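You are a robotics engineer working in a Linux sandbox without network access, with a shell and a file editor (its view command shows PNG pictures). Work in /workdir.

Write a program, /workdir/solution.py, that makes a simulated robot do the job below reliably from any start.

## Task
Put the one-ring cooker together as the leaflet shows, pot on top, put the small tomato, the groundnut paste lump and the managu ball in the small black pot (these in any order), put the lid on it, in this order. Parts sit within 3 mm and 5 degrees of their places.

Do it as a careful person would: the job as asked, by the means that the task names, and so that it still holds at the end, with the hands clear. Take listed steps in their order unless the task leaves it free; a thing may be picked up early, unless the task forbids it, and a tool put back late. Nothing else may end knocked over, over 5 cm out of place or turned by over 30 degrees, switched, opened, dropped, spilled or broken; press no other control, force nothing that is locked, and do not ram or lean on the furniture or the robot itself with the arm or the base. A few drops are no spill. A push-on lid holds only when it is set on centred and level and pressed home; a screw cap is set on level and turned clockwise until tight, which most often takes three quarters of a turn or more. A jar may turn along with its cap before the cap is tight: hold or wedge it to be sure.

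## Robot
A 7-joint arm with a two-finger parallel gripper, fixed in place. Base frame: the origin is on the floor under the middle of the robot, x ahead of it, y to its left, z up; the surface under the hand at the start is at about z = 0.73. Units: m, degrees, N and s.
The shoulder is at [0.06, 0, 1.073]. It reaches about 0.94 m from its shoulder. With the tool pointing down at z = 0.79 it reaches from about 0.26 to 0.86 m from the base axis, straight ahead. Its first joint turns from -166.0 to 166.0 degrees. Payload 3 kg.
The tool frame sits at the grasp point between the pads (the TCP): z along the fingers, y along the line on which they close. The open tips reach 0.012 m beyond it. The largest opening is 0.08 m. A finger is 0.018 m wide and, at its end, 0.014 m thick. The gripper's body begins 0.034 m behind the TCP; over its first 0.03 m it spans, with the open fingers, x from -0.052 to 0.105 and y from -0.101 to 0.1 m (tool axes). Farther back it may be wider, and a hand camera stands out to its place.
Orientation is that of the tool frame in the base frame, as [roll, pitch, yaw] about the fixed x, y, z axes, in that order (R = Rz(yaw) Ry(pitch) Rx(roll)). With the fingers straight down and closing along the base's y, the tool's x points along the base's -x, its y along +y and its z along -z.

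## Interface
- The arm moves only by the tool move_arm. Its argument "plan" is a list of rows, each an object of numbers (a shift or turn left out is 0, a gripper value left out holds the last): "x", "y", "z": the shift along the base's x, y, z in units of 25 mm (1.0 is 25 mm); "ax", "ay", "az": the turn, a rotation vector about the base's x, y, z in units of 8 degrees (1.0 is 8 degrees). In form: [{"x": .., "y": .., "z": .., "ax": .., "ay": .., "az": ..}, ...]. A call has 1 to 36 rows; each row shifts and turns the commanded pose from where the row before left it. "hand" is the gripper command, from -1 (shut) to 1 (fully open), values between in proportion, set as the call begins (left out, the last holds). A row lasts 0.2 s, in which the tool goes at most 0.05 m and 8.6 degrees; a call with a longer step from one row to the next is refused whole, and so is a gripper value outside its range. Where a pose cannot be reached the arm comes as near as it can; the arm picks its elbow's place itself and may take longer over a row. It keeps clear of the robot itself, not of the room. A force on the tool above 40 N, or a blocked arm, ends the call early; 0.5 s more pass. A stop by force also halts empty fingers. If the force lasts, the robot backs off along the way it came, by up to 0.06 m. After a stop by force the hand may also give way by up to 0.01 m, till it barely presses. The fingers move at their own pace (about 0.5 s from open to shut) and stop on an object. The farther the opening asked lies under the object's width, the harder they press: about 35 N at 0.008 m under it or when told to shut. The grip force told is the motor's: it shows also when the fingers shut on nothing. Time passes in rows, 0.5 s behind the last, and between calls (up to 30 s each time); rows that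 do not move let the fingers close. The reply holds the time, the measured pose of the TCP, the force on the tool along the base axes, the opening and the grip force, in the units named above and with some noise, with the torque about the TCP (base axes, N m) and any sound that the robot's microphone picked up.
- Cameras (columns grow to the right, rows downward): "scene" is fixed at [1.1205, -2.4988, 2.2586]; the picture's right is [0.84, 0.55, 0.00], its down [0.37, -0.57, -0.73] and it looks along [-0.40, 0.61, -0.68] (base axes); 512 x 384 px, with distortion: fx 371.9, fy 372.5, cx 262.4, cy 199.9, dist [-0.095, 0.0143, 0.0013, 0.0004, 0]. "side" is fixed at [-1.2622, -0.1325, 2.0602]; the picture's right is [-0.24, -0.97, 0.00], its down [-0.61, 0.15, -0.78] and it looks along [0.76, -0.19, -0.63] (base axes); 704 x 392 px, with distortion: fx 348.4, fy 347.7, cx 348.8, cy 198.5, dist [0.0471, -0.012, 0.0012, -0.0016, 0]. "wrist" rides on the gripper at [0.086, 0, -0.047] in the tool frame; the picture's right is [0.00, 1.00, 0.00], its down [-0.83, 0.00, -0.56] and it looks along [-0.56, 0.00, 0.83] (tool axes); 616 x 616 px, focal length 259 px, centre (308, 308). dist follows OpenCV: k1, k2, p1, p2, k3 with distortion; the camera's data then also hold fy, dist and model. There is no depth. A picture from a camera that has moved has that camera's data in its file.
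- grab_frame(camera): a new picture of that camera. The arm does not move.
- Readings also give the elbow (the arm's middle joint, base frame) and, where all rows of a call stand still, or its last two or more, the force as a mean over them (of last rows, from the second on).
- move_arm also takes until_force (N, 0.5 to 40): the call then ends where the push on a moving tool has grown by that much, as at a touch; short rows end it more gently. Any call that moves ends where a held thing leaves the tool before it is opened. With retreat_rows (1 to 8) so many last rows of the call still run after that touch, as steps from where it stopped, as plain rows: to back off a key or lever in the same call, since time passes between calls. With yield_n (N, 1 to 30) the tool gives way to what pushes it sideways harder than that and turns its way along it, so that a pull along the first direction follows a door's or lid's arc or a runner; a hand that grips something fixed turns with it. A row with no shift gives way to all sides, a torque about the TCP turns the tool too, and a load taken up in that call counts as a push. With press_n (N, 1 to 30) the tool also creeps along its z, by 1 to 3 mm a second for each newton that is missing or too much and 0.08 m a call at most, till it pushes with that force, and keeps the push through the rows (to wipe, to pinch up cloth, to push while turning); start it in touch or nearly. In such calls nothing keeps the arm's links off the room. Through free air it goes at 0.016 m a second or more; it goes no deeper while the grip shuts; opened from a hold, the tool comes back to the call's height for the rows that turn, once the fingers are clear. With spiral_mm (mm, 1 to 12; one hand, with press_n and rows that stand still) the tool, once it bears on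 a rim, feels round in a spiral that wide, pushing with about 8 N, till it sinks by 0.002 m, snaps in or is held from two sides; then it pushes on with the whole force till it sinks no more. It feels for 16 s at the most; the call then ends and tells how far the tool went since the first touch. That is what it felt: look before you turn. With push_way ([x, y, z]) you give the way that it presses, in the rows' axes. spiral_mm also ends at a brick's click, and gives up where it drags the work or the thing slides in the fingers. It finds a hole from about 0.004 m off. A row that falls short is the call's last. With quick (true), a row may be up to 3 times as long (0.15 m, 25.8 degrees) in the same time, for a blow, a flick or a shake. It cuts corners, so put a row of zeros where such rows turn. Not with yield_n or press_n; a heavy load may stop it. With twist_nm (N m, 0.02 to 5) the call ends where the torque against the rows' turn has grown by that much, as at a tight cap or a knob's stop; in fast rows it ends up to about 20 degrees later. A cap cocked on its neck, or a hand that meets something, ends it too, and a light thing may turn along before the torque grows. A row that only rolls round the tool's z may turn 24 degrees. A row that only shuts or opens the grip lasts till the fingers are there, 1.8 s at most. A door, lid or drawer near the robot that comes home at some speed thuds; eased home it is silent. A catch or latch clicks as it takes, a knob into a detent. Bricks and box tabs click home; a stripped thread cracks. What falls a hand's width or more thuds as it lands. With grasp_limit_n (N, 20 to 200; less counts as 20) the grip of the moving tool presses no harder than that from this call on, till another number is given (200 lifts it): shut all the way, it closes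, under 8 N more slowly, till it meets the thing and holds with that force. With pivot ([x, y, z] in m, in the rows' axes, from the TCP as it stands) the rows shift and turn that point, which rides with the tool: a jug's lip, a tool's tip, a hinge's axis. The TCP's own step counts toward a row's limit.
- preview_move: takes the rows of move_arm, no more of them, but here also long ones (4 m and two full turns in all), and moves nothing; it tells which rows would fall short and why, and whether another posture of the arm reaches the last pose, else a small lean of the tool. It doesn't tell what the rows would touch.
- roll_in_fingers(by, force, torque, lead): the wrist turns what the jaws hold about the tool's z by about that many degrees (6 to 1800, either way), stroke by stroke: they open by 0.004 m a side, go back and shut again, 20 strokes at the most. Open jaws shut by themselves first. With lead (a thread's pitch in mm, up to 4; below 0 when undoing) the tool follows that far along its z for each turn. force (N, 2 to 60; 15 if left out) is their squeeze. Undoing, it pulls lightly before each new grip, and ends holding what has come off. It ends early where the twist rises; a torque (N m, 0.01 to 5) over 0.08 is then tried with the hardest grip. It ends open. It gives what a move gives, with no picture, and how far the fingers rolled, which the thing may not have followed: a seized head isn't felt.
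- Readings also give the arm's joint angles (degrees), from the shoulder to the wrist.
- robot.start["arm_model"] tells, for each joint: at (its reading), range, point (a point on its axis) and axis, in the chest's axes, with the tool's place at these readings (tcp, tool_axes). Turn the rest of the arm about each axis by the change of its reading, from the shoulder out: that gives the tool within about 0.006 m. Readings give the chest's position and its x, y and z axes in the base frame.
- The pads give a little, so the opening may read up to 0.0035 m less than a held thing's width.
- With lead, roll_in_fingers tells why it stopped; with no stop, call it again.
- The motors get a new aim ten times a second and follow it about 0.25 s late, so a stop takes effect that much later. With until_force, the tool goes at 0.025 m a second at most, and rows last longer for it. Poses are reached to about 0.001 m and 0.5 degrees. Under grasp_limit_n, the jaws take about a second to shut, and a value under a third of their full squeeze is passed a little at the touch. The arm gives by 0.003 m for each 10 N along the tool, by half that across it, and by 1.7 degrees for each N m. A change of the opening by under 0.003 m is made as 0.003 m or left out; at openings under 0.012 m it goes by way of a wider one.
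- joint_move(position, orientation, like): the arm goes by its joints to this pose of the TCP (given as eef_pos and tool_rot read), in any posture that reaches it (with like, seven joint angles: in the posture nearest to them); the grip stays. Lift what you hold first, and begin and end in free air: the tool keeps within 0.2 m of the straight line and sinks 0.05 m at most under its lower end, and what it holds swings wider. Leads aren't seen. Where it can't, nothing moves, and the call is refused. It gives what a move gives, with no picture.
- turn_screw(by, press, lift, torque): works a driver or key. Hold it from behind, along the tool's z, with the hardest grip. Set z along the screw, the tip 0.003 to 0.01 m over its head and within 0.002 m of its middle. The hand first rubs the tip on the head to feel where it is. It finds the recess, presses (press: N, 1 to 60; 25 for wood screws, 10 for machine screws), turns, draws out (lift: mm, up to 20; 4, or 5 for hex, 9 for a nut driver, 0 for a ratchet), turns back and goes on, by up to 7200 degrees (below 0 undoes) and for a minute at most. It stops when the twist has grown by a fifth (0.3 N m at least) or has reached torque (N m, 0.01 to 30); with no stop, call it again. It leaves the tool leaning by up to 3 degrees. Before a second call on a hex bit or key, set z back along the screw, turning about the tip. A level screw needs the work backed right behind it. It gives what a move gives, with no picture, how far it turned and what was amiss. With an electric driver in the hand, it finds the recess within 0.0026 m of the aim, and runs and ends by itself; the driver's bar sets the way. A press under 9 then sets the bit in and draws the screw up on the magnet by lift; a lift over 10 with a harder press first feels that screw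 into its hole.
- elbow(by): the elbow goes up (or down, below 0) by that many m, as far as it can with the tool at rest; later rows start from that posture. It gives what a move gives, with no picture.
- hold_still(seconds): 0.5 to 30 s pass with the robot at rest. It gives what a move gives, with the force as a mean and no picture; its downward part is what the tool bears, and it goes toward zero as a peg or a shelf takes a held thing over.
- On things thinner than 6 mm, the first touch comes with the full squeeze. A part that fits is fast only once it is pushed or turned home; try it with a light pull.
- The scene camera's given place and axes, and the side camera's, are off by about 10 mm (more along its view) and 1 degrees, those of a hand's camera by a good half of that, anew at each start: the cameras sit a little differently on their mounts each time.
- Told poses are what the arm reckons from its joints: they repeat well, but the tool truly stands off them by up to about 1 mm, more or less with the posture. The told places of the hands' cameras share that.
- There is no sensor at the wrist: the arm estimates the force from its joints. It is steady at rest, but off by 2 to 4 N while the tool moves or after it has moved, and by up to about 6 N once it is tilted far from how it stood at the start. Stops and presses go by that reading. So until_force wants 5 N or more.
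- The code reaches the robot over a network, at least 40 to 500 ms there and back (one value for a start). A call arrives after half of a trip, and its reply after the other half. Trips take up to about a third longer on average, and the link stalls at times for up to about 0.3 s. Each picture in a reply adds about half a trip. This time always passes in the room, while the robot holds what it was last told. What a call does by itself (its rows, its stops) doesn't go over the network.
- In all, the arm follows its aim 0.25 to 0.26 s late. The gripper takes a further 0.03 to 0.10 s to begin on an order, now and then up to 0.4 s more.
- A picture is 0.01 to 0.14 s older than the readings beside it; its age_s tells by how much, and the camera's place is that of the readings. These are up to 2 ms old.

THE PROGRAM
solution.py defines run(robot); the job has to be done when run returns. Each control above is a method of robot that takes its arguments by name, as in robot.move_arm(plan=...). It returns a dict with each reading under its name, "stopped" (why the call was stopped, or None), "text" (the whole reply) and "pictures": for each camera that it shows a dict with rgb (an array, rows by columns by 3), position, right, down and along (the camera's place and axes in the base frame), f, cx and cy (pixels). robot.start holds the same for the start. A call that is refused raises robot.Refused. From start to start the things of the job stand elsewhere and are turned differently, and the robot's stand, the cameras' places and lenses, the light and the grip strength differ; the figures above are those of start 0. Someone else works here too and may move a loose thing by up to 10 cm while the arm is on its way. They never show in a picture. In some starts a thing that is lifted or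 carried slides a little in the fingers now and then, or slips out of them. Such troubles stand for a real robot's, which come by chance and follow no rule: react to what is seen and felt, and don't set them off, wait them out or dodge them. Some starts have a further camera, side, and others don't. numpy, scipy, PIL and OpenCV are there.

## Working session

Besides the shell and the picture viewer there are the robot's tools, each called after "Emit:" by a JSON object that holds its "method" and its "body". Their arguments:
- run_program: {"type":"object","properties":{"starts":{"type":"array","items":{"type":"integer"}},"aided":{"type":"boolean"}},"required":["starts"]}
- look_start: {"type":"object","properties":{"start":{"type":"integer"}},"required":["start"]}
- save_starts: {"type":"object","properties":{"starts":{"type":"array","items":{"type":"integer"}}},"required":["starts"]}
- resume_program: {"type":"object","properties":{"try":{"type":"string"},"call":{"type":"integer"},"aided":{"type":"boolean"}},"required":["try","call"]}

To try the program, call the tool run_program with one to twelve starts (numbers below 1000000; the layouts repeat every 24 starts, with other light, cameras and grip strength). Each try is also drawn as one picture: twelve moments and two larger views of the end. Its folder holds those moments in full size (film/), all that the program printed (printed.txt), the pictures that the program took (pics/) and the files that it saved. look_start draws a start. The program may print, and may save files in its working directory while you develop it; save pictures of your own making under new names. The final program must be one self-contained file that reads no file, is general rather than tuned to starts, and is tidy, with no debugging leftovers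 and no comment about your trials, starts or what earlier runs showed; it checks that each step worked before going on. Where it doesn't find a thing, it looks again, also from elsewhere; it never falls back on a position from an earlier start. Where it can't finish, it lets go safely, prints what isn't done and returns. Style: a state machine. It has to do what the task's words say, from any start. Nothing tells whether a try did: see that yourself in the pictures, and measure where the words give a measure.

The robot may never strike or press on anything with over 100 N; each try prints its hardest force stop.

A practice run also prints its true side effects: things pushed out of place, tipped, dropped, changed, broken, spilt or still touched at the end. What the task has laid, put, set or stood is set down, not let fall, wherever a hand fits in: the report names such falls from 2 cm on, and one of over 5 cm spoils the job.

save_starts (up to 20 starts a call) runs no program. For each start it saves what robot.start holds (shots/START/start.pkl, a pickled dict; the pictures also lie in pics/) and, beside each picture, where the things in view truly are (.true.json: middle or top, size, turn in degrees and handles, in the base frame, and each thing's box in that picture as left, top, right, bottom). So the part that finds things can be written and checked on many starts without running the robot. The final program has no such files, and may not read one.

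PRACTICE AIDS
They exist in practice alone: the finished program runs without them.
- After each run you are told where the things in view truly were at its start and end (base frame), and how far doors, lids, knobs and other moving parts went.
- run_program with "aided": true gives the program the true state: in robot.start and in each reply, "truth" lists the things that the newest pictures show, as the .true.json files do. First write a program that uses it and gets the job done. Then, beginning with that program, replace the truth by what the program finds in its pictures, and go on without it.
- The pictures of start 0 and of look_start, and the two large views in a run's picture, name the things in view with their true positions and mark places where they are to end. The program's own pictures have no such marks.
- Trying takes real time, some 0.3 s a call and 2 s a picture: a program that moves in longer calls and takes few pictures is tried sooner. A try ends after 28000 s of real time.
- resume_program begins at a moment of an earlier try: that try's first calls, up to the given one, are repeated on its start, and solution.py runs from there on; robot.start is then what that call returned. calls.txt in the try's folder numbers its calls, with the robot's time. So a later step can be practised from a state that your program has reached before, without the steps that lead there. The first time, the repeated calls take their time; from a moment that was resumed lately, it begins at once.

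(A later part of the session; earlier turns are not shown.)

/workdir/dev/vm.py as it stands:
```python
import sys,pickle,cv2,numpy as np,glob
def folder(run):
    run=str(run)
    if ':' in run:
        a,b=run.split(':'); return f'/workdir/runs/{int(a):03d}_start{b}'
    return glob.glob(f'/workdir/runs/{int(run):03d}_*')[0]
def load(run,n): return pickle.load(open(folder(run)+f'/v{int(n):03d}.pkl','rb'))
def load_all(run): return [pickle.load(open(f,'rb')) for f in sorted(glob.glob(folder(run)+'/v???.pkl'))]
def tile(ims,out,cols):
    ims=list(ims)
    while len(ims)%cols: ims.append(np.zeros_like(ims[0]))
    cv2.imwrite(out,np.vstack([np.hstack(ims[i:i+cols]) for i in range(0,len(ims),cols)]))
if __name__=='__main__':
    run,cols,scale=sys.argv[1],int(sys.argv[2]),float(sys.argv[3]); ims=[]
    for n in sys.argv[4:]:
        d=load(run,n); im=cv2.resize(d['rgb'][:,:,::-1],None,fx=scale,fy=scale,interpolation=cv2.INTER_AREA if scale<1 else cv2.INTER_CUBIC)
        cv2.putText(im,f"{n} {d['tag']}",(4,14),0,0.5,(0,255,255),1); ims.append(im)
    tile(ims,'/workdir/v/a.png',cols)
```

```bash
cd /workdir; cat src/d_plan.py
```

```text
# ------------------------------------------------------------------ room for the hand

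class Clutter:
    """Whatever else stands on the table: the space that no picture has shown to be empty."""

    def __init__(self, centre):
        self.sheet = Sheet(centre, 0.7, 0.007)
        self.levels = TABLE + np.arange(0, 0.32, 0.012)
        self.filled = np.ones((self.sheet.size, self.sheet.size, len(self.levels)), bool)
        self.seen = np.zeros(self.filled.shape[:2], bool)

    def carve(self, view, poses):
        """Empties what lies in front of the bare table or above a large known thing in this picture."""
        floor = np.where(view.bare, 0, np.inf).astype(np.float32)
        for kind, pose in sorted(poses.items(), key=lambda item: item[1].p[2] + item[0].height):
            for corners in (pose(solid) for solid in kind.solids):
                pixels = view.project(corners)
                if kind.radius > 0.05 and pixels.min() > -1e4:
                    hull, top = cv2.convexHull(np.int32(pixels)), corners[:, 2].max()
                    cv2.fillConvexPoly(floor, hull, top)
                    cv2.polylines(floor, [hull], True, top, 7)
        floor = cv2.dilate(np.where(view.clear > 0, floor, np.inf).astype(np.float32), np.ones((7, 7)))
        i, j, k = np.nonzero(self.filled)
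        u, v = np.rint(view.project(np.c_[self.sheet.xy[i, j], self.levels[k]])).astype(int).T
        shown = (u >= 0) & (u < floor.shape[1]) & (v >= 0) & (v < floor.shape[0])
        i, j, k, u, v = (a[shown] for a in (i, j, k, u, v))
        self.filled[i, j, k] = self.levels[k] < floor[v, u]
        self.seen |= sample(view.clear, self.sheet.pixels(view, TABLE)) > 0.99

    def forget(self, poses):
        """Takes the known things, and the blind corners beside them, out of the clutter."""
        for kind, pose in poses.items():
            patch = np.zeros(self.filled.shape[:2], np.uint8)
            cv2.fillConvexPoly(patch, cv2.convexHull(self.sheet.index(pose(kind.points))[:, ::-1].astype(np.int32)), 1)
            near = cv2.distanceTransform(1 - patch, cv2.DIST_L2, 3) * self.sheet.cell < (0.05 if kind in FOODS else 0.025)
            self.filled &= ~(near[..., None] & (self.levels < pose.p[2] + kind.height + 0.04))

    def lean_leaflet(self, cooker):
        """Empties the space over the leaflet, which leans back behind the cooker."""
        x, y = ((self.sheet.xy - cooker.p[:2]) @ cooker.R[:2, :2]).transpose(2, 0, 1)
        foot = x[self.filled[..., 0] & (x > 0.11) & (abs(y) < 0.18)].min(initial=0.2)
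        face = TABLE + 0.02 + LEAFLET_SLOPE * (x - foot)
        self.filled &= ~(((x >= foot) & (abs(y) < 0.28))[..., None] & (self.levels > face[..., None]))

    def table(self):
        """Which cells lie well within the table's edges."""
        table = np.zeros(self.seen.shape, np.uint8)
        bare = cv2.erode(np.uint8(~self.filled[..., 0]), np.ones((3, 3)))
        _, patches, stats, _ = cv2.connectedComponentsWithStats(bare)
        largest = patches == 1 + stats[1:, cv2.CC_STAT_AREA].argmax()
        cv2.fillConvexPoly(table, cv2.convexHull(cv2.findNonZero(np.uint8(largest))), 1)
        return cv2.erode(table & self.seen, np.ones((13, 13)))

    def heights(self):
        """The top of the clutter that stands on the table, for each cell."""
        stack = np.cumprod(self.filled, axis=2).sum(2) * self.table()
        return np.where(stack > 0, self.levels[stack.astype(int) - 1] + 0.006, 0)


def lattice(xs, ys, z, pitch=0.01):
    return np.array(list(product(*(np.linspace(a, b, int((b - a) / pitch) + 2) for a, b in (xs, ys)), [z])))


HAND_BODY = np.vstack([lattice((-0.022, 0.022), (-0.101, 0.101), -0.034),
                       lattice((0.022, 0.105), (-0.045, 0.045), -0.034),
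                       *[lattice((x, x), (-0.101, 0.101), z) for x, z in ((0.034, -0.045), (-0.034, -0.045))],
                       *[lattice((x, x), (-0.101, 0.101), z) for x in (-0.034, 0.034) for z in (-0.075, -0.1)],
                       lattice((-0.052, -0.052), (-0.06, 0.06), -0.055), lattice((0.11, 0.11), (-0.045, 0.045), -0.08),
                       lathe((0.055, -0.11), (0.06, -0.14), (0.06, -0.17), count=16)])
ARM_BALL = lathe((0.018, -0.059), (0.044, -0.044), (0.062, 0), count=10)
FULL_STRETCH = 0.717


def finger_points(opening):
    one = np.vstack([lattice((-0.009, 0.009), (opening / 2, opening / 2 + thick), z, 0.005)
                     for thick, z in ((0.013, 0.012), (0.016, -0.005), (0.022, -0.02), (0.028, -0.034))])
    return np.vstack([one, one * [1, -1, 1]])


def flange_of(tool):
    return tool.p - 0.207 * tool.R[:, 2]


def wrist_of(tool, forearm):
    """The point in which the wrist's axes cross, for a direction of the forearm."""
    return flange_of(tool) - 0.088 * across(forearm, tool.R[:, 2])


def stretch(tool):
    """How near to the shoulder the wrist can be."""
    return np.linalg.norm(wrist_of(tool, flange_of(tool) - SHOULDER) - SHOULDER)


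def posture(tool, lean):
    """The wrist and the forearm's direction, with the elbow leaning by an angle to the right of the top."""
    forearm = flange_of(tool) - SHOULDER
    for _ in range(3):
        wrist = wrist_of(tool, forearm)
        span = np.linalg.norm(wrist - SHOULDER)
        line = (wrist - SHOULDER) / span
        bend = np.arccos(min(1, (span ** 2 + 0.393 ** 2 - 0.327 ** 2) / (2 * span * 0.393))) + 0.212
        forearm = np.cos(bend) * line - np.sin(bend) * turn(lean * line) @ across(UP, line)
    return wrist, forearm


def swivel(tool, elbow):
    """The angle by which the elbow leans to the right of the top of its circle."""
    lean = 0
    for _ in range(3):
        line = posture(tool, lean)[0] - SHOULDER
        top, out = across(UP, line), across(elbow - SHOULDER, line)
        lean = np.degrees(np.arctan2(np.cross(top, out) @ line / np.linalg.norm(line), top @ out))
    return lean


def last_joint(tool):
    """How far the last joint stands from the middle of its range, and the lean of the elbow that keeps it within."""
    spun = wrap(azimuth(tool.p) + 45 - Pose(tool.p, tool.R @ FINGERS_DOWN).yaw)
    for lean in -np.sign(spun) * np.arange(0, 61, 15):
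        x, y, along = posture(tool, lean)[1] @ tool.R
        straight = along > 0.98 and not lean  # then the forearm shares the turn
        if straight or abs(spun + wrap(np.degrees(np.arctan2(y, -x)) + 45 - spun)) < 163:
            return abs(spun), lean
    return np.inf, 0


def spin_and_lean(tool):
    """The tool's spin, counted within the last joint's range, and its lean in its own axes."""
    swing = Rotation.align_vectors([tool.R[:, 2]], [-UP])[0].as_matrix()
    middle = azimuth(tool.p) + 45
    spin = middle + wrap(Pose(tool.p, swing.T @ tool.R @ FINGERS_DOWN).yaw - middle)
    return spin, Rotation.from_matrix(hand_pose(tool.p, spin).R.T @ tool.R).as_rotvec(degrees=True)


def course(tool):
    """A pose as azimuth, radius, height, spin, pitch and roll: what changes evenly on a move."""
    spin, (roll, pitch, _) = spin_and_lean(tool)
    return np.array([azimuth(tool.p), gap(tool.p, SHOULDER), tool.p[2], spin, pitch, roll])


def between(start, end, shares):
    """Poses on the way from one to another, on an arc round the shoulder and drawn in where out of reach."""
    a, b, path = course(start), course(end), []
    for share in shares:
        heading, radius, z, *angles = a + share * (b - a)
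        excess = stretch(hand_pose(polar(heading, radius, z), *angles)) - FULL_STRETCH - 0.001
        path.append(hand_pose(polar(heading, radius - 1.1 * max(0, excess), z), *angles))
    return path


def arm_points(tool, leans):
    """Points on the underside of the hand's body, the wrist and the forearm, which bulges to the left."""
    middles = [flange_of(tool)]
    for lean in leans:
        wrist, forearm = posture(tool, lean)
        left = np.cross(across(forearm, tool.R[:, 2]), tool.R[:, 2])
        middles += [wrist + aside * left - back * forearm
                    for aside, back in ((0, 0), (0.045, 0), (0.09, 0), (0.06, 0.1), (0.02, 0.2))]
    return np.vstack([tool(HAND_BODY), *(middle + ARM_BALL for middle in middles)])


class Terrain:
    """The height of everything on the table, swollen by a few margins."""
    MARGINS = (0.003, 0.006, 0.012, 0.021)

    def __init__(self, clutter, poses):
        self.sheet = Sheet(clutter.sheet.xy.mean((0, 1)), 0.7, 0.003)
        cells = tuple(clutter.sheet.index(self.sheet.xy).transpose(2, 0, 1))
        height = np.float32(clutter.heights()[cells])
        for kind, pose in poses.items():
            for corners in (pose(solid) for solid in kind.solids):
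                layer = np.zeros_like(height)
                cv2.fillConvexPoly(layer, cv2.convexHull(self.sheet.index(corners)[:, ::-1].astype(np.int32)),
                                   corners[:, 2].max())
                if kind is POT:
                    layer[np.linalg.norm(self.sheet.xy - pose.p[:2], axis=2) < POT_MOUTH] = pose.p[2] + POT_FLOOR
                if kind in FOODS:
                    out = np.linalg.norm(self.sheet.xy - pose.p[:2], axis=2) / kind.radius
                    layer -= kind.height / 2 * (1 - np.sqrt(1 - np.minimum(out, 1) ** 2))
                np.maximum(height, layer, out=height)
        self.bare = np.uint8(height == 0) & clutter.table()[cells]
        sizes = [2 * round(margin / self.sheet.cell) + 1 for margin in self.MARGINS]
        self.swollen = np.array([cv2.dilate(height, cv2.getStructuringElement(cv2.MORPH_ELLIPSE, (size, size))) + margin
                                 for size, margin in zip(sizes, self.MARGINS)])

    def shortfall(self, points):
        """How far the points would have to rise to keep each margin."""
        i, j = self.sheet.index(points).T
        return (self.swollen[:, i, j] - points[:, 2]).max(1)

    def clearings(self, near):
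        """The roomiest places of bare table that are handy to the arm and to a point: [(cost, point)]."""
        room = cv2.distanceTransform(self.bare, cv2.DIST_L2, 3)[::8, ::8] * self.sheet.cell
        points = [np.r_[xy, TABLE] for xy in self.sheet.xy[::8, ::8][room > 0.055]]
        costs = [60 * max(0, 0.09 - space) + 3 * gap(point, near) + 30 * max(0, abs(gap(point, SHOULDER) - 0.62) - 0.16)
                 for point, space in zip(points, room[room > 0.055])]
        return [(costs[k], points[k]) for k in np.argsort(costs)[:40]]

    def cost(self, tool, opening):
        """How awkward a pose of the hand is; infinite where it is out of reach or touches something."""
        reach = max(stretch(tool), stretch(tool.raised(0.08)))
        if reach > FULL_STRETCH or tool(HAND_BODY)[:, 2].min() < TABLE + 0.009:
            return np.inf
        twist, lean = last_joint(tool)
        body, tips = self.shortfall(arm_points(tool, [lean])) > 0, self.shortfall(tool(finger_points(opening))) > 0
        if twist > 158 or body[0] or tips[0]:
            return np.inf
        strain = max(0, reach - 0.695) * 60 + max(0, twist - 125) * 0.05 + abs(lean) * 0.02
        return body @ (0, 3, 1.5, 0.7) + tips @ (0, 2, 1, 0.4) + strain


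# ------------------------------------------------------------------ ways to hold the things

PITCHES = (-15, -8, 0, 8, 15, 22, 29, 36, 43)


@dataclass
class Grasp:
    """The hand's pose in a thing's frame.

    Once lifted, the thing sags by an angle about the tool's x; with `drag` it is only drawn that way over the table.
    """
    hand: Pose
    opening: float
    cost: float
    sag: float = 0
    drag: np.ndarray = None

    @property
    def grip(self):
        pivot = Pose(np.array([0, 0, -0.022]))
        return pivot @ Pose(np.zeros(3), turn([self.sag, 0, 0])) @ pivot.inverse() @ self.hand.inverse()


def pinches(contact, lowest, opening, spins, pitches, rolls=(0,)):
    """Grasps with the pads' lower middle on a point of the thing and their tips above `lowest`."""
    for spin, pitch, roll in product(spins, pitches, rolls):
        hand = hand_pose(contact, spin, pitch, roll) @ Pose(np.array([0, 0, -0.005]))
        hand = hand.raised(max(0, lowest - hand(finger_points(opening))[:, 2].min()))
        yield Grasp(hand, opening, 0.025 * abs(pitch) + 0.5 * abs(roll))


def ways_to_hold():
    spins, pitches = range(0, 360, 10), PITCHES
    ways = {CROWN: [*pinches((0, 0, 0.0125), 0.007, 0.074, spins, pitches, (-3, 0, 3))],
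            CAP: [*pinches((0, 0, 0.0105), 0.005, 0.072, spins, pitches, (-3, 0, 3))],
            LID: [*pinches((0, 0, 0.030), 0.0225, 0.052, spins, pitches)], SUPPORT: [], POT: []}
    for kind in FOODS:
        ways[kind] = [*pinches((0, 0, 0.0175), 0.004, 2 * kind.radius + 0.014, spins, pitches[:7])]
    for kind, middle in zip(UPTURNED, (0.0065, 0.004)):
        steep, flat = (pinches((0, 0, middle), 0.0015, 0.074, spins, each, (-3, 0, 3)) for each in ((43, 50), pitches[:7]))
        ways[kind] = [*steep, *(Grasp(way.hand, way.opening, way.cost + 8) for way in flat)]
    for side in range(0, 360, 90):
        ways[SUPPORT] += pinches(0.046 * unit(side) + 0.036 * UP, 0, 0.026, (side, side + 180), pitches[1:7])
    for side, camera in product([*range(40, 141, 10), *range(220, 321, 10)], (90, -90)):
        hand = hand_pose(POT_RIM * unit(side) + (POT_HEIGHT - 0.018) * UP, side + camera)
        ways[POT].append(Grasp(hand, 0.03, 0.015 * abs(wrap(side - camera / 90 * 50, 180)), 5.1 * np.sign(camera)))
    return ways


def presses(kind):
    """Poses of the shut hand, in a round thing's frame, with the fingertips on its top: in the middle or on the near side."""
    spots = {CAP: [(0, 0.015), (0.008, 0.015)], LID: [(0, LID.height), (0.06, 0.014)]}.get(kind, [(0, kind.height)])
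    for spin, pitch, roll in product(range(0, 360, 12), PITCHES, (0, 8, -8, 15, -15, 22, -22, 26, -26, 29, -29)):
        hand = hand_pose((0, 0, 0), spin, pitch, roll)
        tips = hand(finger_points(0))
        lowest = tips[tips[:, 2] < tips[:, 2].min() + 0.002].mean(0)
        if kind is CROWN:  # its top is a hollow, which the tips hook into
            lowest = np.r_[hand([0, 0, 0.012])[:2], tips[:, 2].min() + 0.007]
        pointing = unit(np.degrees(np.arctan2(hand.R[1, 2], hand.R[0, 2])))
        for off, height in spots:
            contact = height * UP - off * pointing
            yield Grasp(hand.moved(contact - lowest), 0, 0.02 * abs(pitch) + 0.06 * abs(roll) + 0.7 * (off > 0))


@dataclass
class Seat:
    """Where a part belongs: centred on its parents, so high above the first one's foot and so turned against it."""
    parents: tuple
    height: float
    yaw: float = 0
    period: float = 0


SEATS = {CROWN: Seat((COOKER,), 0.062, 0, 15), CAP: Seat((CROWN,), 0.014), SUPPORT: Seat((COOKER,), DECK, 0, 90),
         POT: Seat((COOKER, SUPPORT), 0.104, 90, 180), LID: Seat((POT,), 0.072)}
HELD_WIDTH = {CROWN: 0.057, UPTURNED_CROWN: 0.057, CAP: 0.0545, UPTURNED_CAP: 0.0545,
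              SUPPORT: 0.0055, POT: 0.005, LID: 0.031}
# For each food: an opening that clears it, the squeeze that holds it, and whether it is firm.
FOOD_HOLD = {TOMATO: (0.0504, 0.9, True), MANAGU: (0.0554, 1.0, True), PASTE: (0.051, 0.8, False)}


def seat(kind, poses, yaw):
    """The pose in which a part belongs that is nearest to the given yaw."""
    place = SEATS[kind]
    base, middle = poses[place.parents[0]], np.mean([poses[parent].p for parent in place.parents], axis=0)
    if place.period:
        yaw += wrap(base.yaw + place.yaw - yaw, place.period)
    return level([*middle[:2], base.p[2] + place.height], yaw)


def release_opening(kind):
    return 2 * kind.radius + 0.006 if kind in FOODS else HELD_WIDTH[kind] + 0.015


def stands(kind, hand, near, terrain):
    """Poses of the hand that stand an upturned disc on its rim, with room ahead for it to topple: [(cost, pose)].

    If the hand holds it too upright for that, they lay it down where it can be taken better.
    """
    steep, found = hand.tilt < 142, []
    for (cost, point), spin in product(terrain.clearings(near), range(0, 360, 20)):
        disc = level(point, spin)
        if steep:
            tool = hand_pose(point + 0.035 * unit(spin), spin, -30)
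            disc = tool @ hand.inverse()
        tool = (disc @ hand).raised(TABLE - disc(kind.points)[:, 2].min())
        found.append((cost + terrain.cost(tool.raised(0.006), release_opening(kind)), tool))
    return found


def landings(kind, hand, poses, terrain):
    """Poses of the hand in which the thing it holds is at its place: [(cost, pose)]."""
    opening = release_opening(kind)
    if kind in UPTURNED:
        return stands(kind, hand, poses[kind].p, terrain)
    if kind not in FOODS:
        tools = [seat(kind, poses, yaw) @ hand for yaw in range(0, 360, SEATS[kind].period or 15)]
        return [(terrain.cost(tool, opening), tool) for tool in tools]
    pot, found = poses[POT], []
    others = [poses[other].p for other in FOODS if other is not kind and other in poses and in_pot(poses[other], pot)]
    for radius, side, lift in product((0.02, 0.031, 0.035), range(0, 360, 10), (0, 0.014)):
        point = pot.p + radius * unit(side) + (POT_HEIGHT - 0.0305 + lift) * UP
        gaps = np.array([gap(point, other) for other in others])
        crowding = 1000 * np.maximum(0, 0.053 - gaps).sum() + 400 * abs(gaps - 0.056).sum() + 400 * (0.035 - radius)
        for spin in range(side, side + 360, 180 if radius > 0.03 else 90):
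            tool = hand_pose(point, spin)
            found.append((crowding + 800 * lift + terrain.cost(tool, opening), tool))
    return found


def looking_at(point, distance, spin, pitch=0.0):
    """The pose of the hand that shows a point in the middle of the picture."""
    aim = hand_pose(point, spin, pitch)
    return aim @ Pose(-CAMERA - distance * np.array([-0.562, 0, 0.827]))
```

```bash
cd /workdir; cat dev/harness.py dev/lg.sh dev/resume.py; cat dev/lib.py
```

```text
# ================================================================== development harness
import sys, pickle, time, traceback
_NAMES={'one-ring cooker':COOKER,'burner crown':CROWN,'little burner cap':CAP,'square pan support':SUPPORT,'small black pot':POT,'steel pot lid':LID,'small tomato':TOMATO,'groundnut paste lump':PASTE,'managu ball':MANAGU}
class _Spy:
    def __init__(s,robot):
        s.r=robot; s.start=robot.start; s.Refused=robot.Refused; s.n=0; s.rec=[]; s.truth={}; s.keep(robot.start,'start',{})
    def keep(s,r,name,kw):
        d={k:v for k,v in r.items() if k not in('pictures','arm_model')}
        d['pictures']={c:{k:v for k,v in p.items() if k!='rgb'} for c,p in (r.get('pictures') or {}).items()}
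        s.rec.append((name,d))
        s.fresh=set()
        for t in (r.get('truth') or []) if d['pictures'] else []:
            if t['name'] in _NAMES and 'centre' in t: s.truth[_NAMES[t['name']]]=t; s.fresh.add(_NAMES[t['name']])
    def __getattr__(s,name):
        def call(**kw):
            r=getattr(s.r,name)(**kw); s.n+=1; s.keep(r,name,kw)
            if name=='grab_frame': print(f'  #{s.n} PIC')
            else:
                t=Pose(np.array(r['eef_pos']),Rotation.from_euler('xyz',r['tool_rot'],degrees=True).as_matrix()); c=course(t)
                print(f"  #{s.n} {r['time_s']}s n{len(kw.get('plan',[]))}",{k:round(v,3) for k,v in kw.items() if k!='plan' and np.isscalar(v)} or '',r['eef_pos'],f"s{c[3]-c[0]:.0f} p{c[4]:.1f} r{c[5]:.1f} w{r['opening']} g{r['finger_force']} F{r['force']}",('STOP '+r['stopped'][:70]) if r['stopped'] else '', ' '.join('STOP '+l for l in r['text'].split('\n') if 'leant' in l or 'sound' in l or 'thud' in l), f"el{swivel(t,np.array(r['elbow'])):.0f}" if name=='elbow' or abs(swivel(t,np.array(r['elbow'])))>25 else '', r.get('sound') or r.get('sounds') or '')
            return r
        return call
def _p(p): return f"{np.round(p.p,4).tolist()} y{p.yaw:.1f} t{p.tilt:.1f}"
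def _err(job,k):
    t=job.arm.robot.truth.get(k)
    if t is None or k not in job.poses or k not in job.arm.robot.fresh: return ''
    p=job.poses[k]; c=p([-0.002 if k is COOKER else 0,0,k.height/2 if k is not COOKER else 0.039])
    return f"err{np.round((c-t['centre'])*1000,1).tolist()} dy{wrap(p.yaw-t['yaw'],k.period or 15):.1f} tt{t['tilt']}"
def _ag(v,k,j): return '%.2f/%d'%agreement(v,k,j.poses)+' c%.2f'%paint_share(v,k,j.poses[k])
def _wrap(name,after):
    f=getattr(Job,name)
    def g(self,*a,**kw):
        t=time.process_time(); r=f(self,*a,**kw); after(self,a,r,time.process_time()-t); return r
    setattr(Job,name,g)
def _state(name):
    def after(j,a,r,t):
        print(f"== {name} {j.kind.name if j.kind else ''} -> {r.name} cpu{t:.1f}")
        if name=='survey':
            pickle.dump((j.lens.mount.p,j.lens.mount.R,j.lens.table,j.arm.bias,{k.name:(p.p,p.R) for k,p in j.poses.items()},np.packbits(j.clutter.filled),j.clutter.seen,j.workplace()),open('survey.pkl','wb'))
            print('bias',np.round(j.arm.bias*1000,2),np.round((j.arm.mount.p-CAMERA)*1000,2))
            print('mount',np.round(j.lens.mount.p*1000,2),np.round(Rotation.from_matrix(j.lens.mount.R).as_rotvec(degrees=True),2))
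            j.arm.robot.fresh=set(j.arm.robot.truth)
            for k,p in j.poses.items(): print('   ',k.name,_p(p),_err(j,k))
    _wrap(name,after)
for _s in State:
    if _s is not State.END: _state(_s.name.lower())
_wrap('track',lambda j,a,r,t:print('   track',a[1].name,r,_p(j.poses[a[1]]),_ag(a[0],a[1],j),_err(j,a[1])))
_wrap('locate',lambda j,a,r,t:print('   locate',a[1].name,r,*((_p(j.poses[a[1]]),_ag(a[0],a[1],j),_err(j,a[1])) if r else ())))
_wrap('measure',lambda j,a,r,t:[print('   measure',k.name,_p(j.poses[k]),_ag(a[0],k,j),_err(j,k)) for k in a[1]])
_wrap('still_held',lambda j,a,r,t:print('   held',r,_p(j.poses[j.kind]),'slid',np.round((j.grip.p-j.way.grip.p)*1000,1),_ag([a[0]],j.kind,j),_err(j,j.kind)))
_wrap('seated',lambda j,a,r,t:print('   seated',a[0].name,r,np.round((j.poses[a[0]].p-seat(a[0],j.poses,0).p)*1000,1),_p(j.poses[a[0]])))
_wrap('plan',lambda j,a,r,t:print('   plan',r and (np.round(course(j.poses[j.kind]@r.hand),3).tolist(),round(float(j.terrain(j.kind).cost(j.poses[j.kind]@r.hand,r.opening)),2),r.drag),f'cpu{t:.1f}'))
def run(robot):
    out=sys.stdout; sys.stdout=open('log.txt','w',buffering=1); spy=_Spy(robot); job=Job(spy)
    try: job.run()
    except Exception: traceback.print_exc(file=sys.stdout); print('CRASH',file=out)
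    pickle.dump(spy.rec,open('rec.pkl','wb')); sys.stdout=out
    print('done',len(job.done),'calls',spy.n,{f'{s.name}:{k.name if k else ""}':n for (s,k),n in job.visits.items() if n>1 and s in VISITS or s in(State.SEARCH,State.RECOVER,State.NUDGE)})
#!/bin/bash
# lg.sh run:start from-pattern to-pattern [all]
d=$(printf "/workdir/runs/%03d_start%s" ${1%%:*} ${1##*:})
sed -n "/$2/,/$3/p" $d/log.txt | grep -v PIC | sed -e "s/STOP stopped in /STOP /; s/the force on the tool changed by as much as was.*/touch/; s/np.float64//; s/{'until_force': \(.\)}/uf\1/; s/{'hand': \([-0-9.]*\)}/h\1/" | if [ -n "$4" ]; then cat; else grep -v '^  #.*\]  $'; fi | cut -c1-165
"""resume.py RUN ndone probe.py : solution.py = src + harness + embedded survey + probe"""
import sys,zlib,base64,subprocess
from vm import folder
subprocess.run(['python3','/workdir/dev/build.py'])
blob=base64.b64encode(zlib.compress(open(folder(sys.argv[1])+'/survey.pkl','rb').read())).decode()
open('/workdir/solution.py','a').write(open('/workdir/dev/shim.py').read()+f'''
import zlib,base64
def resumed(robot):
    spy=_Spy(_Shim(robot)); j=Job(spy); K={{k.name:k for k in _NAMES.values()}}
    raw=zlib.decompress(base64.b64decode({blob!r})); open('survey.pkl','wb').write(raw)
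    mp,mR,table,bias,P,bits,seen,centre=pickle.loads(raw)
    j.lens.mount=Pose(mp,mR); j.lens.table=table; j.lens.calibrated=True
    j.poses={{K[k]:Pose(*v) for k,v in P.items()}}; j.clutter=Clutter(centre)
    j.clutter.filled=np.unpackbits(bits)[:j.clutter.filled.size].reshape(j.clutter.filled.shape)>0; j.clutter.seen=seen
    for k in JOB[:{sys.argv[2]}]:
        if k not in FOODS: j.poses[k]=seat(k,j.poses,0)
        j.done.append(k)
    j.kind=JOB[{sys.argv[2]}]
    return j
def run(robot):
    out=sys.stdout; sys.stdout=open('log.txt','w',buffering=1); j=resumed(robot)
    def say(*a): print(*a,file=out); print('>>',*a)
    try: probe(j,say)
    except Exception: traceback.print_exc(file=out)
    pickle.dump(j.arm.robot.rec,open('rec.pkl','wb')); sys.stdout=out
def tru(j,k):
    j.arm.picture(j.lens); t=j.arm.robot.truth.get(k)
    return (t['centre'],t['tilt']) if k in j.arm.robot.fresh else None
'''+open(sys.argv[3]).read())
import sys,glob,json,types,time
sys.path.insert(0,'/workdir/dev')
from vm import *
def source(): return ''.join(open(f).read() for f in sorted(glob.glob('/workdir/src/?_*.py')))
open('/workdir/dev/sol.py','w').write(source())
from sol import *
NAMES={'one-ring cooker':COOKER,'burner crown':CROWN,'little burner cap':CAP,'square pan support':SUPPORT,'small black pot':POT,'steel pot lid':LID,'small tomato':TOMATO,'groundnut paste lump':PASTE,'managu ball':MANAGU}
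def tool_of(r): return Pose(np.array(r['eef_pos']),Rotation.from_euler('xyz',r['tool_rot'],degrees=True).as_matrix())
def view_of(d,mount): 
    v=View(d,tool_of(d['reading']),d['reading']['opening'],mount); v.tag=d.get('tag'); return v
def true_poses(T):
    o={}
    for t in (T.values() if isinstance(T,dict) else T):
        k=NAMES.get(t['name'])
        if k and 'centre' in t:
            p=np.array([*t['centre'][:2],t['foot_top_z'][0]]); yaw=t['yaw']
            if k is COOKER: yaw+=90; p+=0.002*unit(yaw)
            o[k]=level(p,yaw)
    return o
STARTS=[48,49,51,53,57,58,61,62,65,66,67,71]
def survey(s,mount=None):
    mount=mount or Lens()
    return [view_of(d,mount) for d in load_all(f'10:{s}')],true_poses(json.load(open(folder(f'10:{s}')+'/truth.json'))),mount
def show(ims,cols,out='/workdir/v/a.png'): tile([np.uint8(np.clip(i,0,255))[:,:,::-1] for i in ims],out,cols)

def draw(v,poses,reach=0.001,zoom=1,kinds=None):
    im=cv2.resize(255*(v.rgb/255)**0.8,None,fx=zoom,fy=zoom,interpolation=cv2.INTER_CUBIC)
    e=cv2.Canny(np.uint8(cv2.resize(v.clear,None,fx=zoom,fy=zoom)*255),50,100)>0; im[e]=(255,255,0)
    for k in kinds or poses:
        P,n,o,sc=trace(v,k,poses,reach); px=(v.project(P)+0.5)*zoom
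        for p,oo,s in zip(px,o,sc):
            x,y=int(p[0]),int(p[1]); im[y:y+2,x:x+2]=(0,255,0) if abs(oo)<2*np.hypot(0.4,k.roughness*s) else (255,0,255)
    return im
def mstr(m): return f"{np.round(m.p*1000,2)} {np.round(Rotation.from_matrix(m.R).as_rotvec(degrees=True),3)}"
KINDS={k.name:k for k in NAMES.values()}
def calibrated(s):
    V,T,L=survey(s); m,P=pickle.load(open('/workdir/dev/cal10.pkl','rb'))[s]
    L.mount=m; L.calibrated=True
    for v in V: v.mask_hand()
    return V,{KINDS[k]:p for k,p in P.items()},T,L
COL={'table':(0,120,0),'steel':(120,160,255),'black':(40,40,40),'brown':(140,70,0),'white':(255,255,255),'red':(255,0,0),'leaf':(0,255,0),'tan':(255,200,0)}
def classes(v):
    im=sum(v.paints[k][...,None]*np.array(c) for k,c in COL.items()); return im+(1-sum(v.paints.values()))[...,None]*np.array([160,0,160])

class Run:
    """Replay of a saved try."""
    def __init__(s,name):
        s.dir=folder(name); s.rec=pickle.load(open(s.dir+'/rec.pkl','rb'))
        mp,mR,table,s.bias,P,s.bits,s.seen,s.centre=pickle.load(open(s.dir+'/survey.pkl','rb'))
        s.lens=Lens(); s.lens.mount=Pose(mp,mR); s.lens.table=table; s.lens.calibrated=True
        s.poses={KINDS[k]:Pose(*v) for k,v in P.items()}
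        d=s.rec[0][1]; s.mount=Pose(CAMERA,tool_of(d).R.T@camera_pose(d['pictures']['wrist']).R)
        s.pics=[i for i,(n,d) in enumerate(s.rec) if n=='grab_frame']
    def reading(s,n): return next(d for _,d in s.rec[n::-1] if 'eef_pos' in d)
    def view(s,n):
        p=dict(s.rec[n][1]['pictures']['wrist']); p['rgb']=cv2.imread(sorted(glob.glob(s.dir+'/pics/*_wrist.png'))[s.pics.index(n)-len(s.pics)])[:,:,::-1]
        return View(p,camera_pose(p)@s.mount.inverse(),s.reading(n)['opening'],s.lens)
    def truth(s,n): return {NAMES[t['name']]:t for t in s.rec[n][1].get('truth') or [] if t['name'] in NAMES and 'centre' in t}
    def true(s,n):
        o={}
        for k,t in s.truth(n).items():
            o[k]=level(np.array(t['centre'])-[0,0,k.height/2],t['yaw'])
        o.update({k:p for k,p in true_poses(s.rec[n][1]['truth']).items() if k is COOKER})
        return o
    def job(s):
        class Fake: Refused=RuntimeError; start=s.rec[0][1]
        j=Job(Fake()); j.lens=s.lens; j.poses=dict(s.poses); j.clutter=Clutter(s.centre)
        j.clutter.filled=np.unpackbits(s.bits)[:j.clutter.filled.size].reshape(j.clutter.filled.shape)>0; j.clutter.seen=s.seen
        return j
def crop(v,poses,k,zoom=3,half=100,reach=0.001,kinds=None,plain=False):
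    im=draw(v,poses,reach,zoom,kinds or [k]) if not plain else cv2.resize(255*(v.rgb/255)**0.8,None,fx=zoom,fy=zoom,interpolation=cv2.INTER_CUBIC)
    c=np.clip(v.project(poses[k]([0,0,k.height/2])),half,616-half).astype(int)
    return im[(c[1]-half)*zoom:(c[1]+half)*zoom,(c[0]-half)*zoom:(c[0]+half)*zoom]
```

```bash
cd /workdir; cat src/c_vision.py
```

```text
# ------------------------------------------------------------------ pictures

def fingers(opening):
    """The two fingers as point clouds in the tool frame."""
    y = opening / 2
    one = np.vstack([box((-0.009, 0.009), (y, y + 0.012), (-0.01, 0.011)),
                     box((-0.011, 0.011), (y + 0.004, y + 0.026), (-0.04, -0.034))])
    return [one, one * [1, -1, 1]]


def camera_pose(picture):
    u, _, v = np.linalg.svd(np.array([picture[k] for k in ('right', 'down', 'along')]).T)
    return Pose(np.array(picture['position'], float), u @ v)


class Lens:
    """What all pictures share: the camera's true pose in its told frame, and the table's colour."""

    def __init__(self):
        self.mount = Pose(np.zeros(3))
        self.calibrated = False
        self.table = None


class View:
    """One picture of the wrist camera."""

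    def __init__(self, picture, tool, opening, lens):
        self.told = camera_pose(picture)
        self.tool, self.opening, self.lens, self.f = tool, opening, lens, picture['f']
        self.centre = np.array([picture['cx'], picture['cy']]) - 0.5
        self.rgb = np.asarray(picture['rgb'], np.float32)
        self.mask_hand()

    @property
    def camera(self):
        return self.told @ self.lens.mount

    def project(self, points):
        q = self.camera.inverse()(points)
        return np.where(q[..., 2:] > 0.01, q[..., :2] / np.maximum(q[..., 2:], 0.01) * self.f + self.centre, -1e4)

    def mask_hand(self):
        hand = np.zeros(self.rgb.shape[:2], np.uint8)
        for part in (*fingers(self.opening), box((-0.03, 0.022), (-0.1, 0.1), (-0.036, -0.035))):
            cv2.fillConvexPoly(hand, cv2.convexHull(np.int32(self.project(self.tool(part)))), 1)
        size = 11 if self.lens.calibrated else 55
        self.clear = 1 - np.float32(cv2.dilate(hand, np.ones((size, size), np.uint8)))

    @cached_property
    def colour(self):
        r, g, b = cv2.split(np.log(cv2.GaussianBlur(self.rgb, (0, 0), 0.7) + 4))
        return np.dstack([g - r, b - g, g])

    @cached_property
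    def paints(self):
        """For every pixel, how likely each paint is."""
        colour = self.colour - np.float32(self.lens.table)
        odds = {paint: (1 + np.square((colour - np.float32(mean)) / np.float32(spread)).sum(2) / 8) ** -5
                for paint, (mean, spread) in PAINTS.items()}
        total = sum(odds.values()) + 0.004
        return {paint: value / total for paint, value in odds.items()}

    @cached_property
    def bare(self):
        """Where the bare table shows: green, smooth and wide, unlike a steel rod that mirrors it."""
        fine, coarse = (cv2.GaussianBlur(self.colour[..., 2], (0, 0), blur) for blur in (1, 2.5))
        green = self.paints['table'] + self.paints['leaf'] > 0.4
        smooth = abs(fine - coarse) < 0.03
        fringe = cv2.dilate(np.uint8(~green), np.ones((11, 11))) > 0
        return cv2.morphologyEx(np.uint8(green & (smooth | fringe)), cv2.MORPH_OPEN, np.ones((9, 9))) > 0


def sample(image, pixels, method=cv2.INTER_LINEAR):
    """The image at a grid of pixels; 0 outside it."""
    return cv2.remap(image, np.float32(pixels), None, method)


def hidden(eye, points, pose, faces, margin=0.0015):
    """Which points a convex solid covers as seen from the eye."""
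    into = pose.inverse()
    start = into(eye)
    outside = faces[:, :3] @ start + faces[:, 3] - margin
    rate = (into(points) - start) @ faces[:, :3].T
    when = -outside / np.where(abs(rate) < 1e-9, 1e-9, rate)
    return np.where(rate < 0, when, 0).max(1) < np.where(rate >= 0, when, 1).min(1).clip(max=1)


def through_mouth(eye, points, pot):
    """Which points inside the pot show through its mouth."""
    start, ends = pot.inverse()(eye), pot.inverse()(points)
    crossing = start + (ends - start) * (POT_HEIGHT - start[2]) / (ends[:, 2:] - start[2])
    return np.hypot(*crossing[:, :2].T) < POT_MOUTH - 0.003


def in_pot(pose, pot):
    return gap(pose.p, pot.p) < 0.065 and pot.p[2] - 0.01 < pose.p[2] < pot.p[2] + 0.045


def outline(view, cloud, swell):
    """Points along a convex cloud's outline, with their pixels and outward normals."""
    corners = view.project(cloud)
    if corners.min() <= -1e4:
        return np.zeros((0, 3)), np.zeros((0, 2)), np.zeros((0, 2))
    first = cv2.convexHull(np.float32(corners), returnPoints=False)[:, 0]
    second = np.roll(first, -1)
    sides = corners[second] - corners[first]
    lengths = np.linalg.norm(sides, axis=1)
    ends = np.cumsum(lengths)
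    walk = np.arange(1, ends[-1], np.clip(0.002 * view.f / np.linalg.norm(cloud - view.camera.p, axis=1).min(), 2.5, 6))
    k = np.searchsorted(ends, walk)
    share = ((ends[k] - walk) / lengths[k])[:, None]
    points = cloud[first[k]] * share + cloud[second[k]] * (1 - share)
    outward = np.cross(cloud[second[k]] - cloud[first[k]], points - view.camera.p)
    points += swell * outward / np.linalg.norm(outward, axis=1, keepdims=True)
    return points, view.project(points), sides[k, ::-1] * [1, -1] / lengths[k, None]


def find_edges(view, pixels, normals, contrast, span):
    """How far along each normal, within `span` pixels, the edge lies (nan where there is none)."""
    steps = np.arange(-np.ceil(span) - 2.5, np.ceil(span) + 2.6, 0.5)
    across = pixels[:, None] + steps[None, :, None] * normals[:, None]
    sideways = normals[:, None, ::-1] * [1, -1]
    colours = np.mean([sample(view.rgb, across + k * sideways, cv2.INTER_CUBIC) for k in (-1, 0, 1)], axis=0)
    profile = colours @ np.float32(contrast / np.linalg.norm(contrast))
    drop = (profile[:, :-8] + profile[:, 2:-6] - profile[:, 6:-2] - profile[:, 8:]) / 2
    before, slope, after = (profile[:, k:k - 8] - profile[:, k + 2:k - 6] for k in (2, 3, 4))
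    peaks, steps = (slope >= before) & (slope >= after) & (slope > 2) & (drop > 6), steps[4:-4]
    best = (peaks * np.sqrt(abs(slope)) / (1 + (steps / span) ** 2)).argmax(1)
    a, b, c = (values[np.arange(len(best)), best] for values in (before, slope, after))
    return np.where(peaks.any(1), steps[best] + 0.25 * (a - c) / np.minimum(a - 2 * b + c, -1e-6), np.nan)


def trace(view, kind, poses, reach):
    """Pairs the visible outline of a thing with edges in the picture, up to `reach` away.

    Returns the outline's points, pixel normals, edge offsets and the pixels per metre there.
    """
    pose, eye, found = poses[kind], view.camera.p, [np.zeros((0, 7))]
    for edge, apart in zip(kind.edges, kind.apart):
        points, pixels, normals = outline(view, pose(edge.cloud), edge.swell)
        if not len(points):
            continue
        seen = (sample(view.clear, pixels[None])[0] > 0.99) & (abs(pixels - view.centre) < view.centre - 6).all(1)
        seen &= pose.inverse()(points)[:, 2] < edge.below
        for other, there in poses.items():
            rays = points - eye
            miss = np.linalg.norm(np.cross(rays, there.p - eye), axis=1) / np.linalg.norm(rays, axis=1)
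            for k, faces in enumerate(other.faces):
                near = seen & (miss < np.hypot(other.radius, other.height) + 0.002)
                if near.any() and (other is not kind or apart[k]):
                    inside = other is POT and kind in FOODS and in_pot(pose, there)
                    seen[near] = through_mouth(eye, points[near], there) if inside else ~hidden(eye, points[near], there, faces)
        if seen.sum() > 3:
            points, pixels, normals = points[seen], pixels[seen], normals[seen]
            scale = view.f / ((points - eye) @ view.camera.R[:, 2])
            span = np.clip(max(reach, 3 * kind.roughness) * np.median(scale), 1.5, 30)
            offsets = find_edges(view, pixels, normals, edge.contrast, span)
            found.append(np.c_[points, normals, offsets, scale])
    found = np.vstack(found)
    return found[:, :3], found[:, 3:5], found[:, 5], found[:, 6]


NO_TURN = (1e-3, 1e-3, 1e-3)


@dataclass
class Leeway:
    """How far a pose may be off, along and about the axes of `about` (the thing's own if left out)."""
    shifts: tuple = (0.01, 0.01, 1e-5)
    turns: tuple = NO_TURN
    about: Pose = None

    @property
    def stiffness(self):
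        return np.array([*self.shifts, *np.radians(self.turns)]) ** -2.0


def resting(kind):
    return Leeway(turns=(1e-3, 1e-3, 5 if kind.period else 1e-3))


def askew(kind):
    return Leeway((0.01, 0.01, 0.01), (10, 10, 5 if kind.period else 1e-3))


def agreement(views, kind, poses):
    """The share of a thing's visible outline that lies on an edge, and how many points were tried."""
    traces = [trace(view, kind, poses, 0.001) for view in views]
    hits = np.concatenate([abs(offsets) < 2 * np.hypot(0.4, kind.roughness * scale) for _, _, offsets, scale in traces])
    return hits.sum() / max(len(hits), 25), len(hits)


def paint_share(views, kind, pose):
    """How much of the thing's main paint shows where it is taken to be."""
    paint, height, region = kind.marks[0]
    patch = Sheet((0, 0), kind.radius, 0.002).xy.reshape(-1, 2)
    patch = patch[region(*patch.T)]
    points, amount, shown = pose(np.c_[patch, np.full(len(patch), height)]), 0, 1e-6
    for view in views:
        pixels = view.project(points)[None]
        amount += (sample(view.paints[paint], pixels) * sample(view.clear, pixels)).sum()
        shown += sample(view.clear, pixels).sum()
    return amount / shown


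def fit(views, poses, free, reach, calibrate=False):
    """The poses after the things in `free` (kind: leeway) are moved until their outlines lie on the edges.

    `reach` is how far off they may be. With `calibrate`, the camera's mount is fitted as well.
    """
    poses, lens = dict(poses), views[0].lens
    frames = {kind: leeway.about or poses[kind] for kind, leeway in free.items()}
    mount = Leeway((0.01,) * 3, (1,) * 3) if calibrate else Leeway((1e-7,) * 3)
    stiffness = np.concatenate([leeway.stiffness for leeway in (*free.values(), mount)])
    total = np.zeros(len(stiffness))
    for span in (reach, reach, reach / 2, max(reach / 4, 0.001), 0.001, 0.001):
        table = []
        for (n, kind), view in product(enumerate(free), views):
            points, normals, offsets, scale = trace(view, kind, poses, span)
            q = view.camera.inverse()(points)
            slope = np.c_[normals, -(normals * q[:, :2]).sum(1) / q[:, 2]] * scale[:, None]
            pull = slope @ view.camera.R.T @ frames[kind].R
            rows = np.zeros((len(points), len(total)))
            rows[:, 6 * n:6 * n + 6] = np.c_[pull, np.cross(frames[kind].inverse()(points), pull)]
            rows[:, -6:] = -np.c_[slope, np.cross(q, slope)]
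            table.append(np.c_[rows, offsets, np.hypot(0.4, kind.roughness * scale), span * scale / 4])
        table = np.vstack(table)
        table = table[np.isfinite(table[:, -3])]
        rows, (offsets, noise, spread) = table[:, :-3], table[:, -3:].T
        step = np.zeros(len(total))
        for soften in (3, 2, 1, 1, 1):
            misfit = (offsets - rows @ step) / np.maximum(noise, soften * spread)
            weighted = rows.T * 0.2 / (noise * (1 + misfit ** 2)) ** 2
            step = np.linalg.solve(weighted @ rows + np.diag(stiffness), weighted @ offsets - stiffness * total)
        total += step
        changes = [Pose(change[:3], turn(np.degrees(change[3:]))) for change in step.reshape(-1, 6)]
        for kind, change in zip(free, changes):
            poses[kind] = frames[kind] @ change @ frames[kind].inverse() @ poses[kind]
            frames[kind] = frames[kind] @ change
        if calibrate:
            lens.mount = lens.mount @ changes[-1]
    return poses


def best_fit(views, poses, kind, guesses):
    """Fits a thing from each guess (pose, leeway, reach, doubt): the share of its outline and the pose of the best."""
    found = []
    for pose, leeway, reach, doubt in guesses:
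        fitted = fit(views, poses | {kind: pose}, {kind: leeway}, reach)
        if reach > 0.006:
            fitted = fit(views, fitted, {kind: leeway}, 0.003)
        share = agreement(views, kind, fitted)[0]
        found.append((share - doubt, share, fitted[kind]))
    return max(found, key=lambda option: option[0])[1:]


def by_its_teeth(view, crown):
    """The crown's pose, turned about its axis so that its x lies in a gap between two teeth."""
    angles = np.linspace(0, 2 * np.pi, 480, endpoint=False)
    pixels = view.project(crown(ring(0.0283, CROWN.height, len(angles))))[None]
    light = sample(view.rgb[..., 2], pixels)[0]
    ripple = (light - np.roll(light, 10)) * sample(view.clear, pixels)[0]
    teeth = np.degrees(np.angle(ripple @ np.exp(24j * angles))) / 24
    return crown @ level(np.zeros(3), wrap(teeth + 7.5, 15))


class Sheet:
    """A square grid over the table."""

    def __init__(self, centre, half, cell):
        self.cell, self.size = cell, 2 * int(half / cell) + 1
        self.corner = np.array(centre[:2]) - self.size // 2 * cell
        self.xy = self.corner + cell * np.indices((self.size, self.size)).transpose(1, 2, 0)

    def index(self, points):
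        return np.clip(np.rint((points[..., :2] - self.corner) / self.cell).astype(int), 0, self.size - 1)

    def pixels(self, view, z):
        return view.project(np.dstack([self.xy, np.full(self.xy.shape[:2], z)]))

    def painted(self, views, paints, z):
        """How likely one of the paints is at the height z of each cell, and whether the cell was seen."""
        amount = weight = 0
        for view in views:
            pixels = self.pixels(view, z)
            rise = view.camera.p[2] - z
            steepness = rise / np.hypot(np.linalg.norm(self.xy - view.camera.p[:2], axis=2), rise)
            trust = sample(view.clear, pixels) * steepness ** 4 * (steepness > 0.4)
            amount = amount + trust * sample(sum(view.paints[paint] for paint in paints), pixels)
            weight = weight + trust
        return np.float32(amount / np.maximum(weight, 1e-6)), np.float32(weight > 1e-3)


def spot(views, kind, near, within, rest, ground):
    """The places that look most like the thing resting at a height on some ground: [(likeness, pose)]."""
    cell = 0.004 if kind.period else 0.003
    sheet, patch = Sheet(near, within + kind.radius + 0.025, cell), Sheet((0, 0), kind.radius + 0.025, cell)
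    layers = [sheet.painted(views, ground if paint == 'ground' else [paint], rest + z) for paint, z, _ in kind.marks]
    yaws = np.arange(0, kind.period or 1, 4)
    scores = np.ones((len(yaws), sheet.size, sheet.size))
    for score, yaw in zip(scores, yaws):
        x, y = (patch.xy @ turn(yaw * UP)[:2, :2]).transpose(2, 0, 1)
        for (amount, seen), (_, _, region) in zip(layers, kind.marks):
            stencil = np.float32(region(x, y) / region(x, y).sum())
            hit, shown = (cv2.filter2D(a, -1, stencil, borderType=cv2.BORDER_CONSTANT) for a in (amount * seen, seen))
            score *= hit / np.maximum(shown, 0.6)
    best, found = scores.max(0) * (np.linalg.norm(sheet.xy - near[:2], axis=2) < within), []
    for _ in range(3):
        at = np.unravel_index(best.argmax(), best.shape)
        found.append((best[at], level([*sheet.xy[at], rest], yaws[scores[:, at[0], at[1]].argmax()])))
        best[np.linalg.norm(sheet.xy - sheet.xy[at], axis=2) < 0.045] = 0
    return found


def has_bore(views, kind, pose):
    """Whether a disc has a dark hole in its middle, as the mill's burrs have."""
    top, depths = pose([0, 0, kind.height]), []
    patch = Sheet(top, 0.012, 0.001)
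    middle = np.linalg.norm(patch.xy - top[:2], axis=2) < 0.007
    for view in views:
        pixels, ray = patch.pixels(view, top[2]), view.camera.p - top
        if sample(view.clear, pixels).min() > 0.99 and ray[2] > 0.7 * np.linalg.norm(ray):
            light = sample(view.colour[..., 2], pixels)
            depths.append(np.median(light[~middle]) - light[middle].min())
    return bool(depths) and np.median(depths) > 0.3


def shows_spigot(views, kind, pose):
    """Whether the cap's spigot stands out of its upper face, as it does when the cap is upside down."""
    height, steps = 0.0145 if kind in UPTURNED else 0.02, []
    for view in views:
        pixels = view.project(pose(np.array([ring(radius, height) for radius in (0.012, 0.015, 0.0185)])))
        if sample(view.clear, pixels).min() > 0.99:
            inner, edge, outer = sample(view.colour[..., 2], pixels).mean(1)
            steps.append(edge - outer - 1.17 * max(0, inner - edge))
    return bool(steps) and np.mean(steps) > 0.08


def table_colour(views):
    """The colour of the table top: what is green beside the hand's grey. None if too little of it shows."""
    colours = np.vstack([view.colour[::4, ::4].reshape(-1, 3) for view in views])
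    grey = np.median(np.vstack([view.colour[-40:-10, 100:-100].reshape(-1, 3) for view in views]), axis=0)
    tint = colours - grey
    green = colours[(tint[:, 0] > 0.11) & (tint[:, 1] < 0) & (tint[:, 2] > -1.3)]
    return np.median(green, axis=0) if len(green) > 1500 else None
```

```bash
cd /workdir/dev; grep -n "==" ../runs/073_start151/log.txt | sed -n '30,120p' | cut -c1-80 | awk '{printf "%s | ", $0} END {print ""}'; ls ../runs/073_start151
```

```text
182:== grasp pot -> CARRY cpu0.0 | 185:== carry pot -> LINE_UP cpu0.1 | 195:== line_up pot -> SET_DOWN cpu3.4 | 202:== set_down pot -> VERIFY cpu0.0 | 211:== verify pot -> CHOOSE cpu1.7 | 212:== choose managu ball -> APPROACH cpu0.0 | 221:== approach managu ball -> GRASP cpu1.2 | 244:== grasp managu ball -> RECOVER cpu0.1 | 246:== recover managu ball -> APPROACH cpu0.0 | 254:== approach managu ball -> GRASP cpu1.1 | 293:== grasp managu ball -> RECOVER cpu0.1 | 295:== recover managu ball -> APPROACH cpu0.0 | 303:== approach managu ball -> GRASP cpu1.1 | 331:== grasp managu ball -> RECOVER cpu0.1 | 333:== recover managu ball -> APPROACH cpu0.0 | 341:== approach managu ball -> GRASP cpu1.3 | 382:== grasp managu ball -> RECOVER cpu0.2 | 384:== recover managu ball -> APPROACH cpu0.0 | 393:== approach managu ball -> GRASP cpu1.2 | 419:== grasp managu ball -> CARRY cpu0.1 | 424:== carry managu ball -> LINE_UP cpu0.6 | 429:== line_up managu ball -> SET_DOWN cpu0.9 | 435:== set_down managu ball -> VERIFY cpu0.0 | 442:== verify managu ball -> CHOOSE cpu0.7 | 443:== choose tomato -> APPROACH cpu0.0 | 452:== approach tomato -> GRASP cpu1.1 | 484:== grasp tomato -> CARRY cpu0.1 | 489:== carry tomato -> LINE_UP cpu0.5 | 500:== line_up tomato -> SET_DOWN cpu1.7 | 506:== set_down tomato -> VERIFY cpu0.0 | 514:== verify tomato ->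 CHOOSE cpu0.7 | 515:== choose groundnut paste -> APPROACH cpu0.0 | 524:== approach groundnut paste -> GRASP cpu1.1 | 581:== grasp groundnut paste -> CARRY cpu0.2 | 585:== carry groundnut paste -> LINE_UP cpu0.6 | 590:== line_up groundnut paste -> SET_DOWN cpu0.9 | 596:== set_down groundnut paste -> VERIFY cpu0.0 | 605:== verify groundnut paste -> CHOOSE cpu0.7 | 606:== choose lid -> APPROACH cpu0.0 | 617:== approach lid -> GRASP cpu1.2 | 620:== grasp lid -> CARRY cpu0.0 | 623:== carry lid -> RECOVER cpu0.1 | 627:== recover lid -> LOSS cpu0.2 | 629:== loss lid -> SEARCH cpu0.0 | 637:== search lid -> APPROACH cpu1.3 | 648:== approach lid -> GRASP cpu1.4 | 651:== grasp lid -> CARRY cpu0.0 | 654:== carry lid -> LINE_UP cpu0.2 | 662:== line_up lid -> SET_DOWN cpu0.8 | 669:== set_down lid -> VERIFY cpu0.0 | 677:== verify lid -> CHOOSE cpu1.2 | 678:== choose  -> FINISH cpu0.0 | 681:== finish  -> END cpu0.0 | 
calls.txt
film
film.png
log.txt
pics
printed.txt
rec.pkl
solution.py
survey.pkl
```

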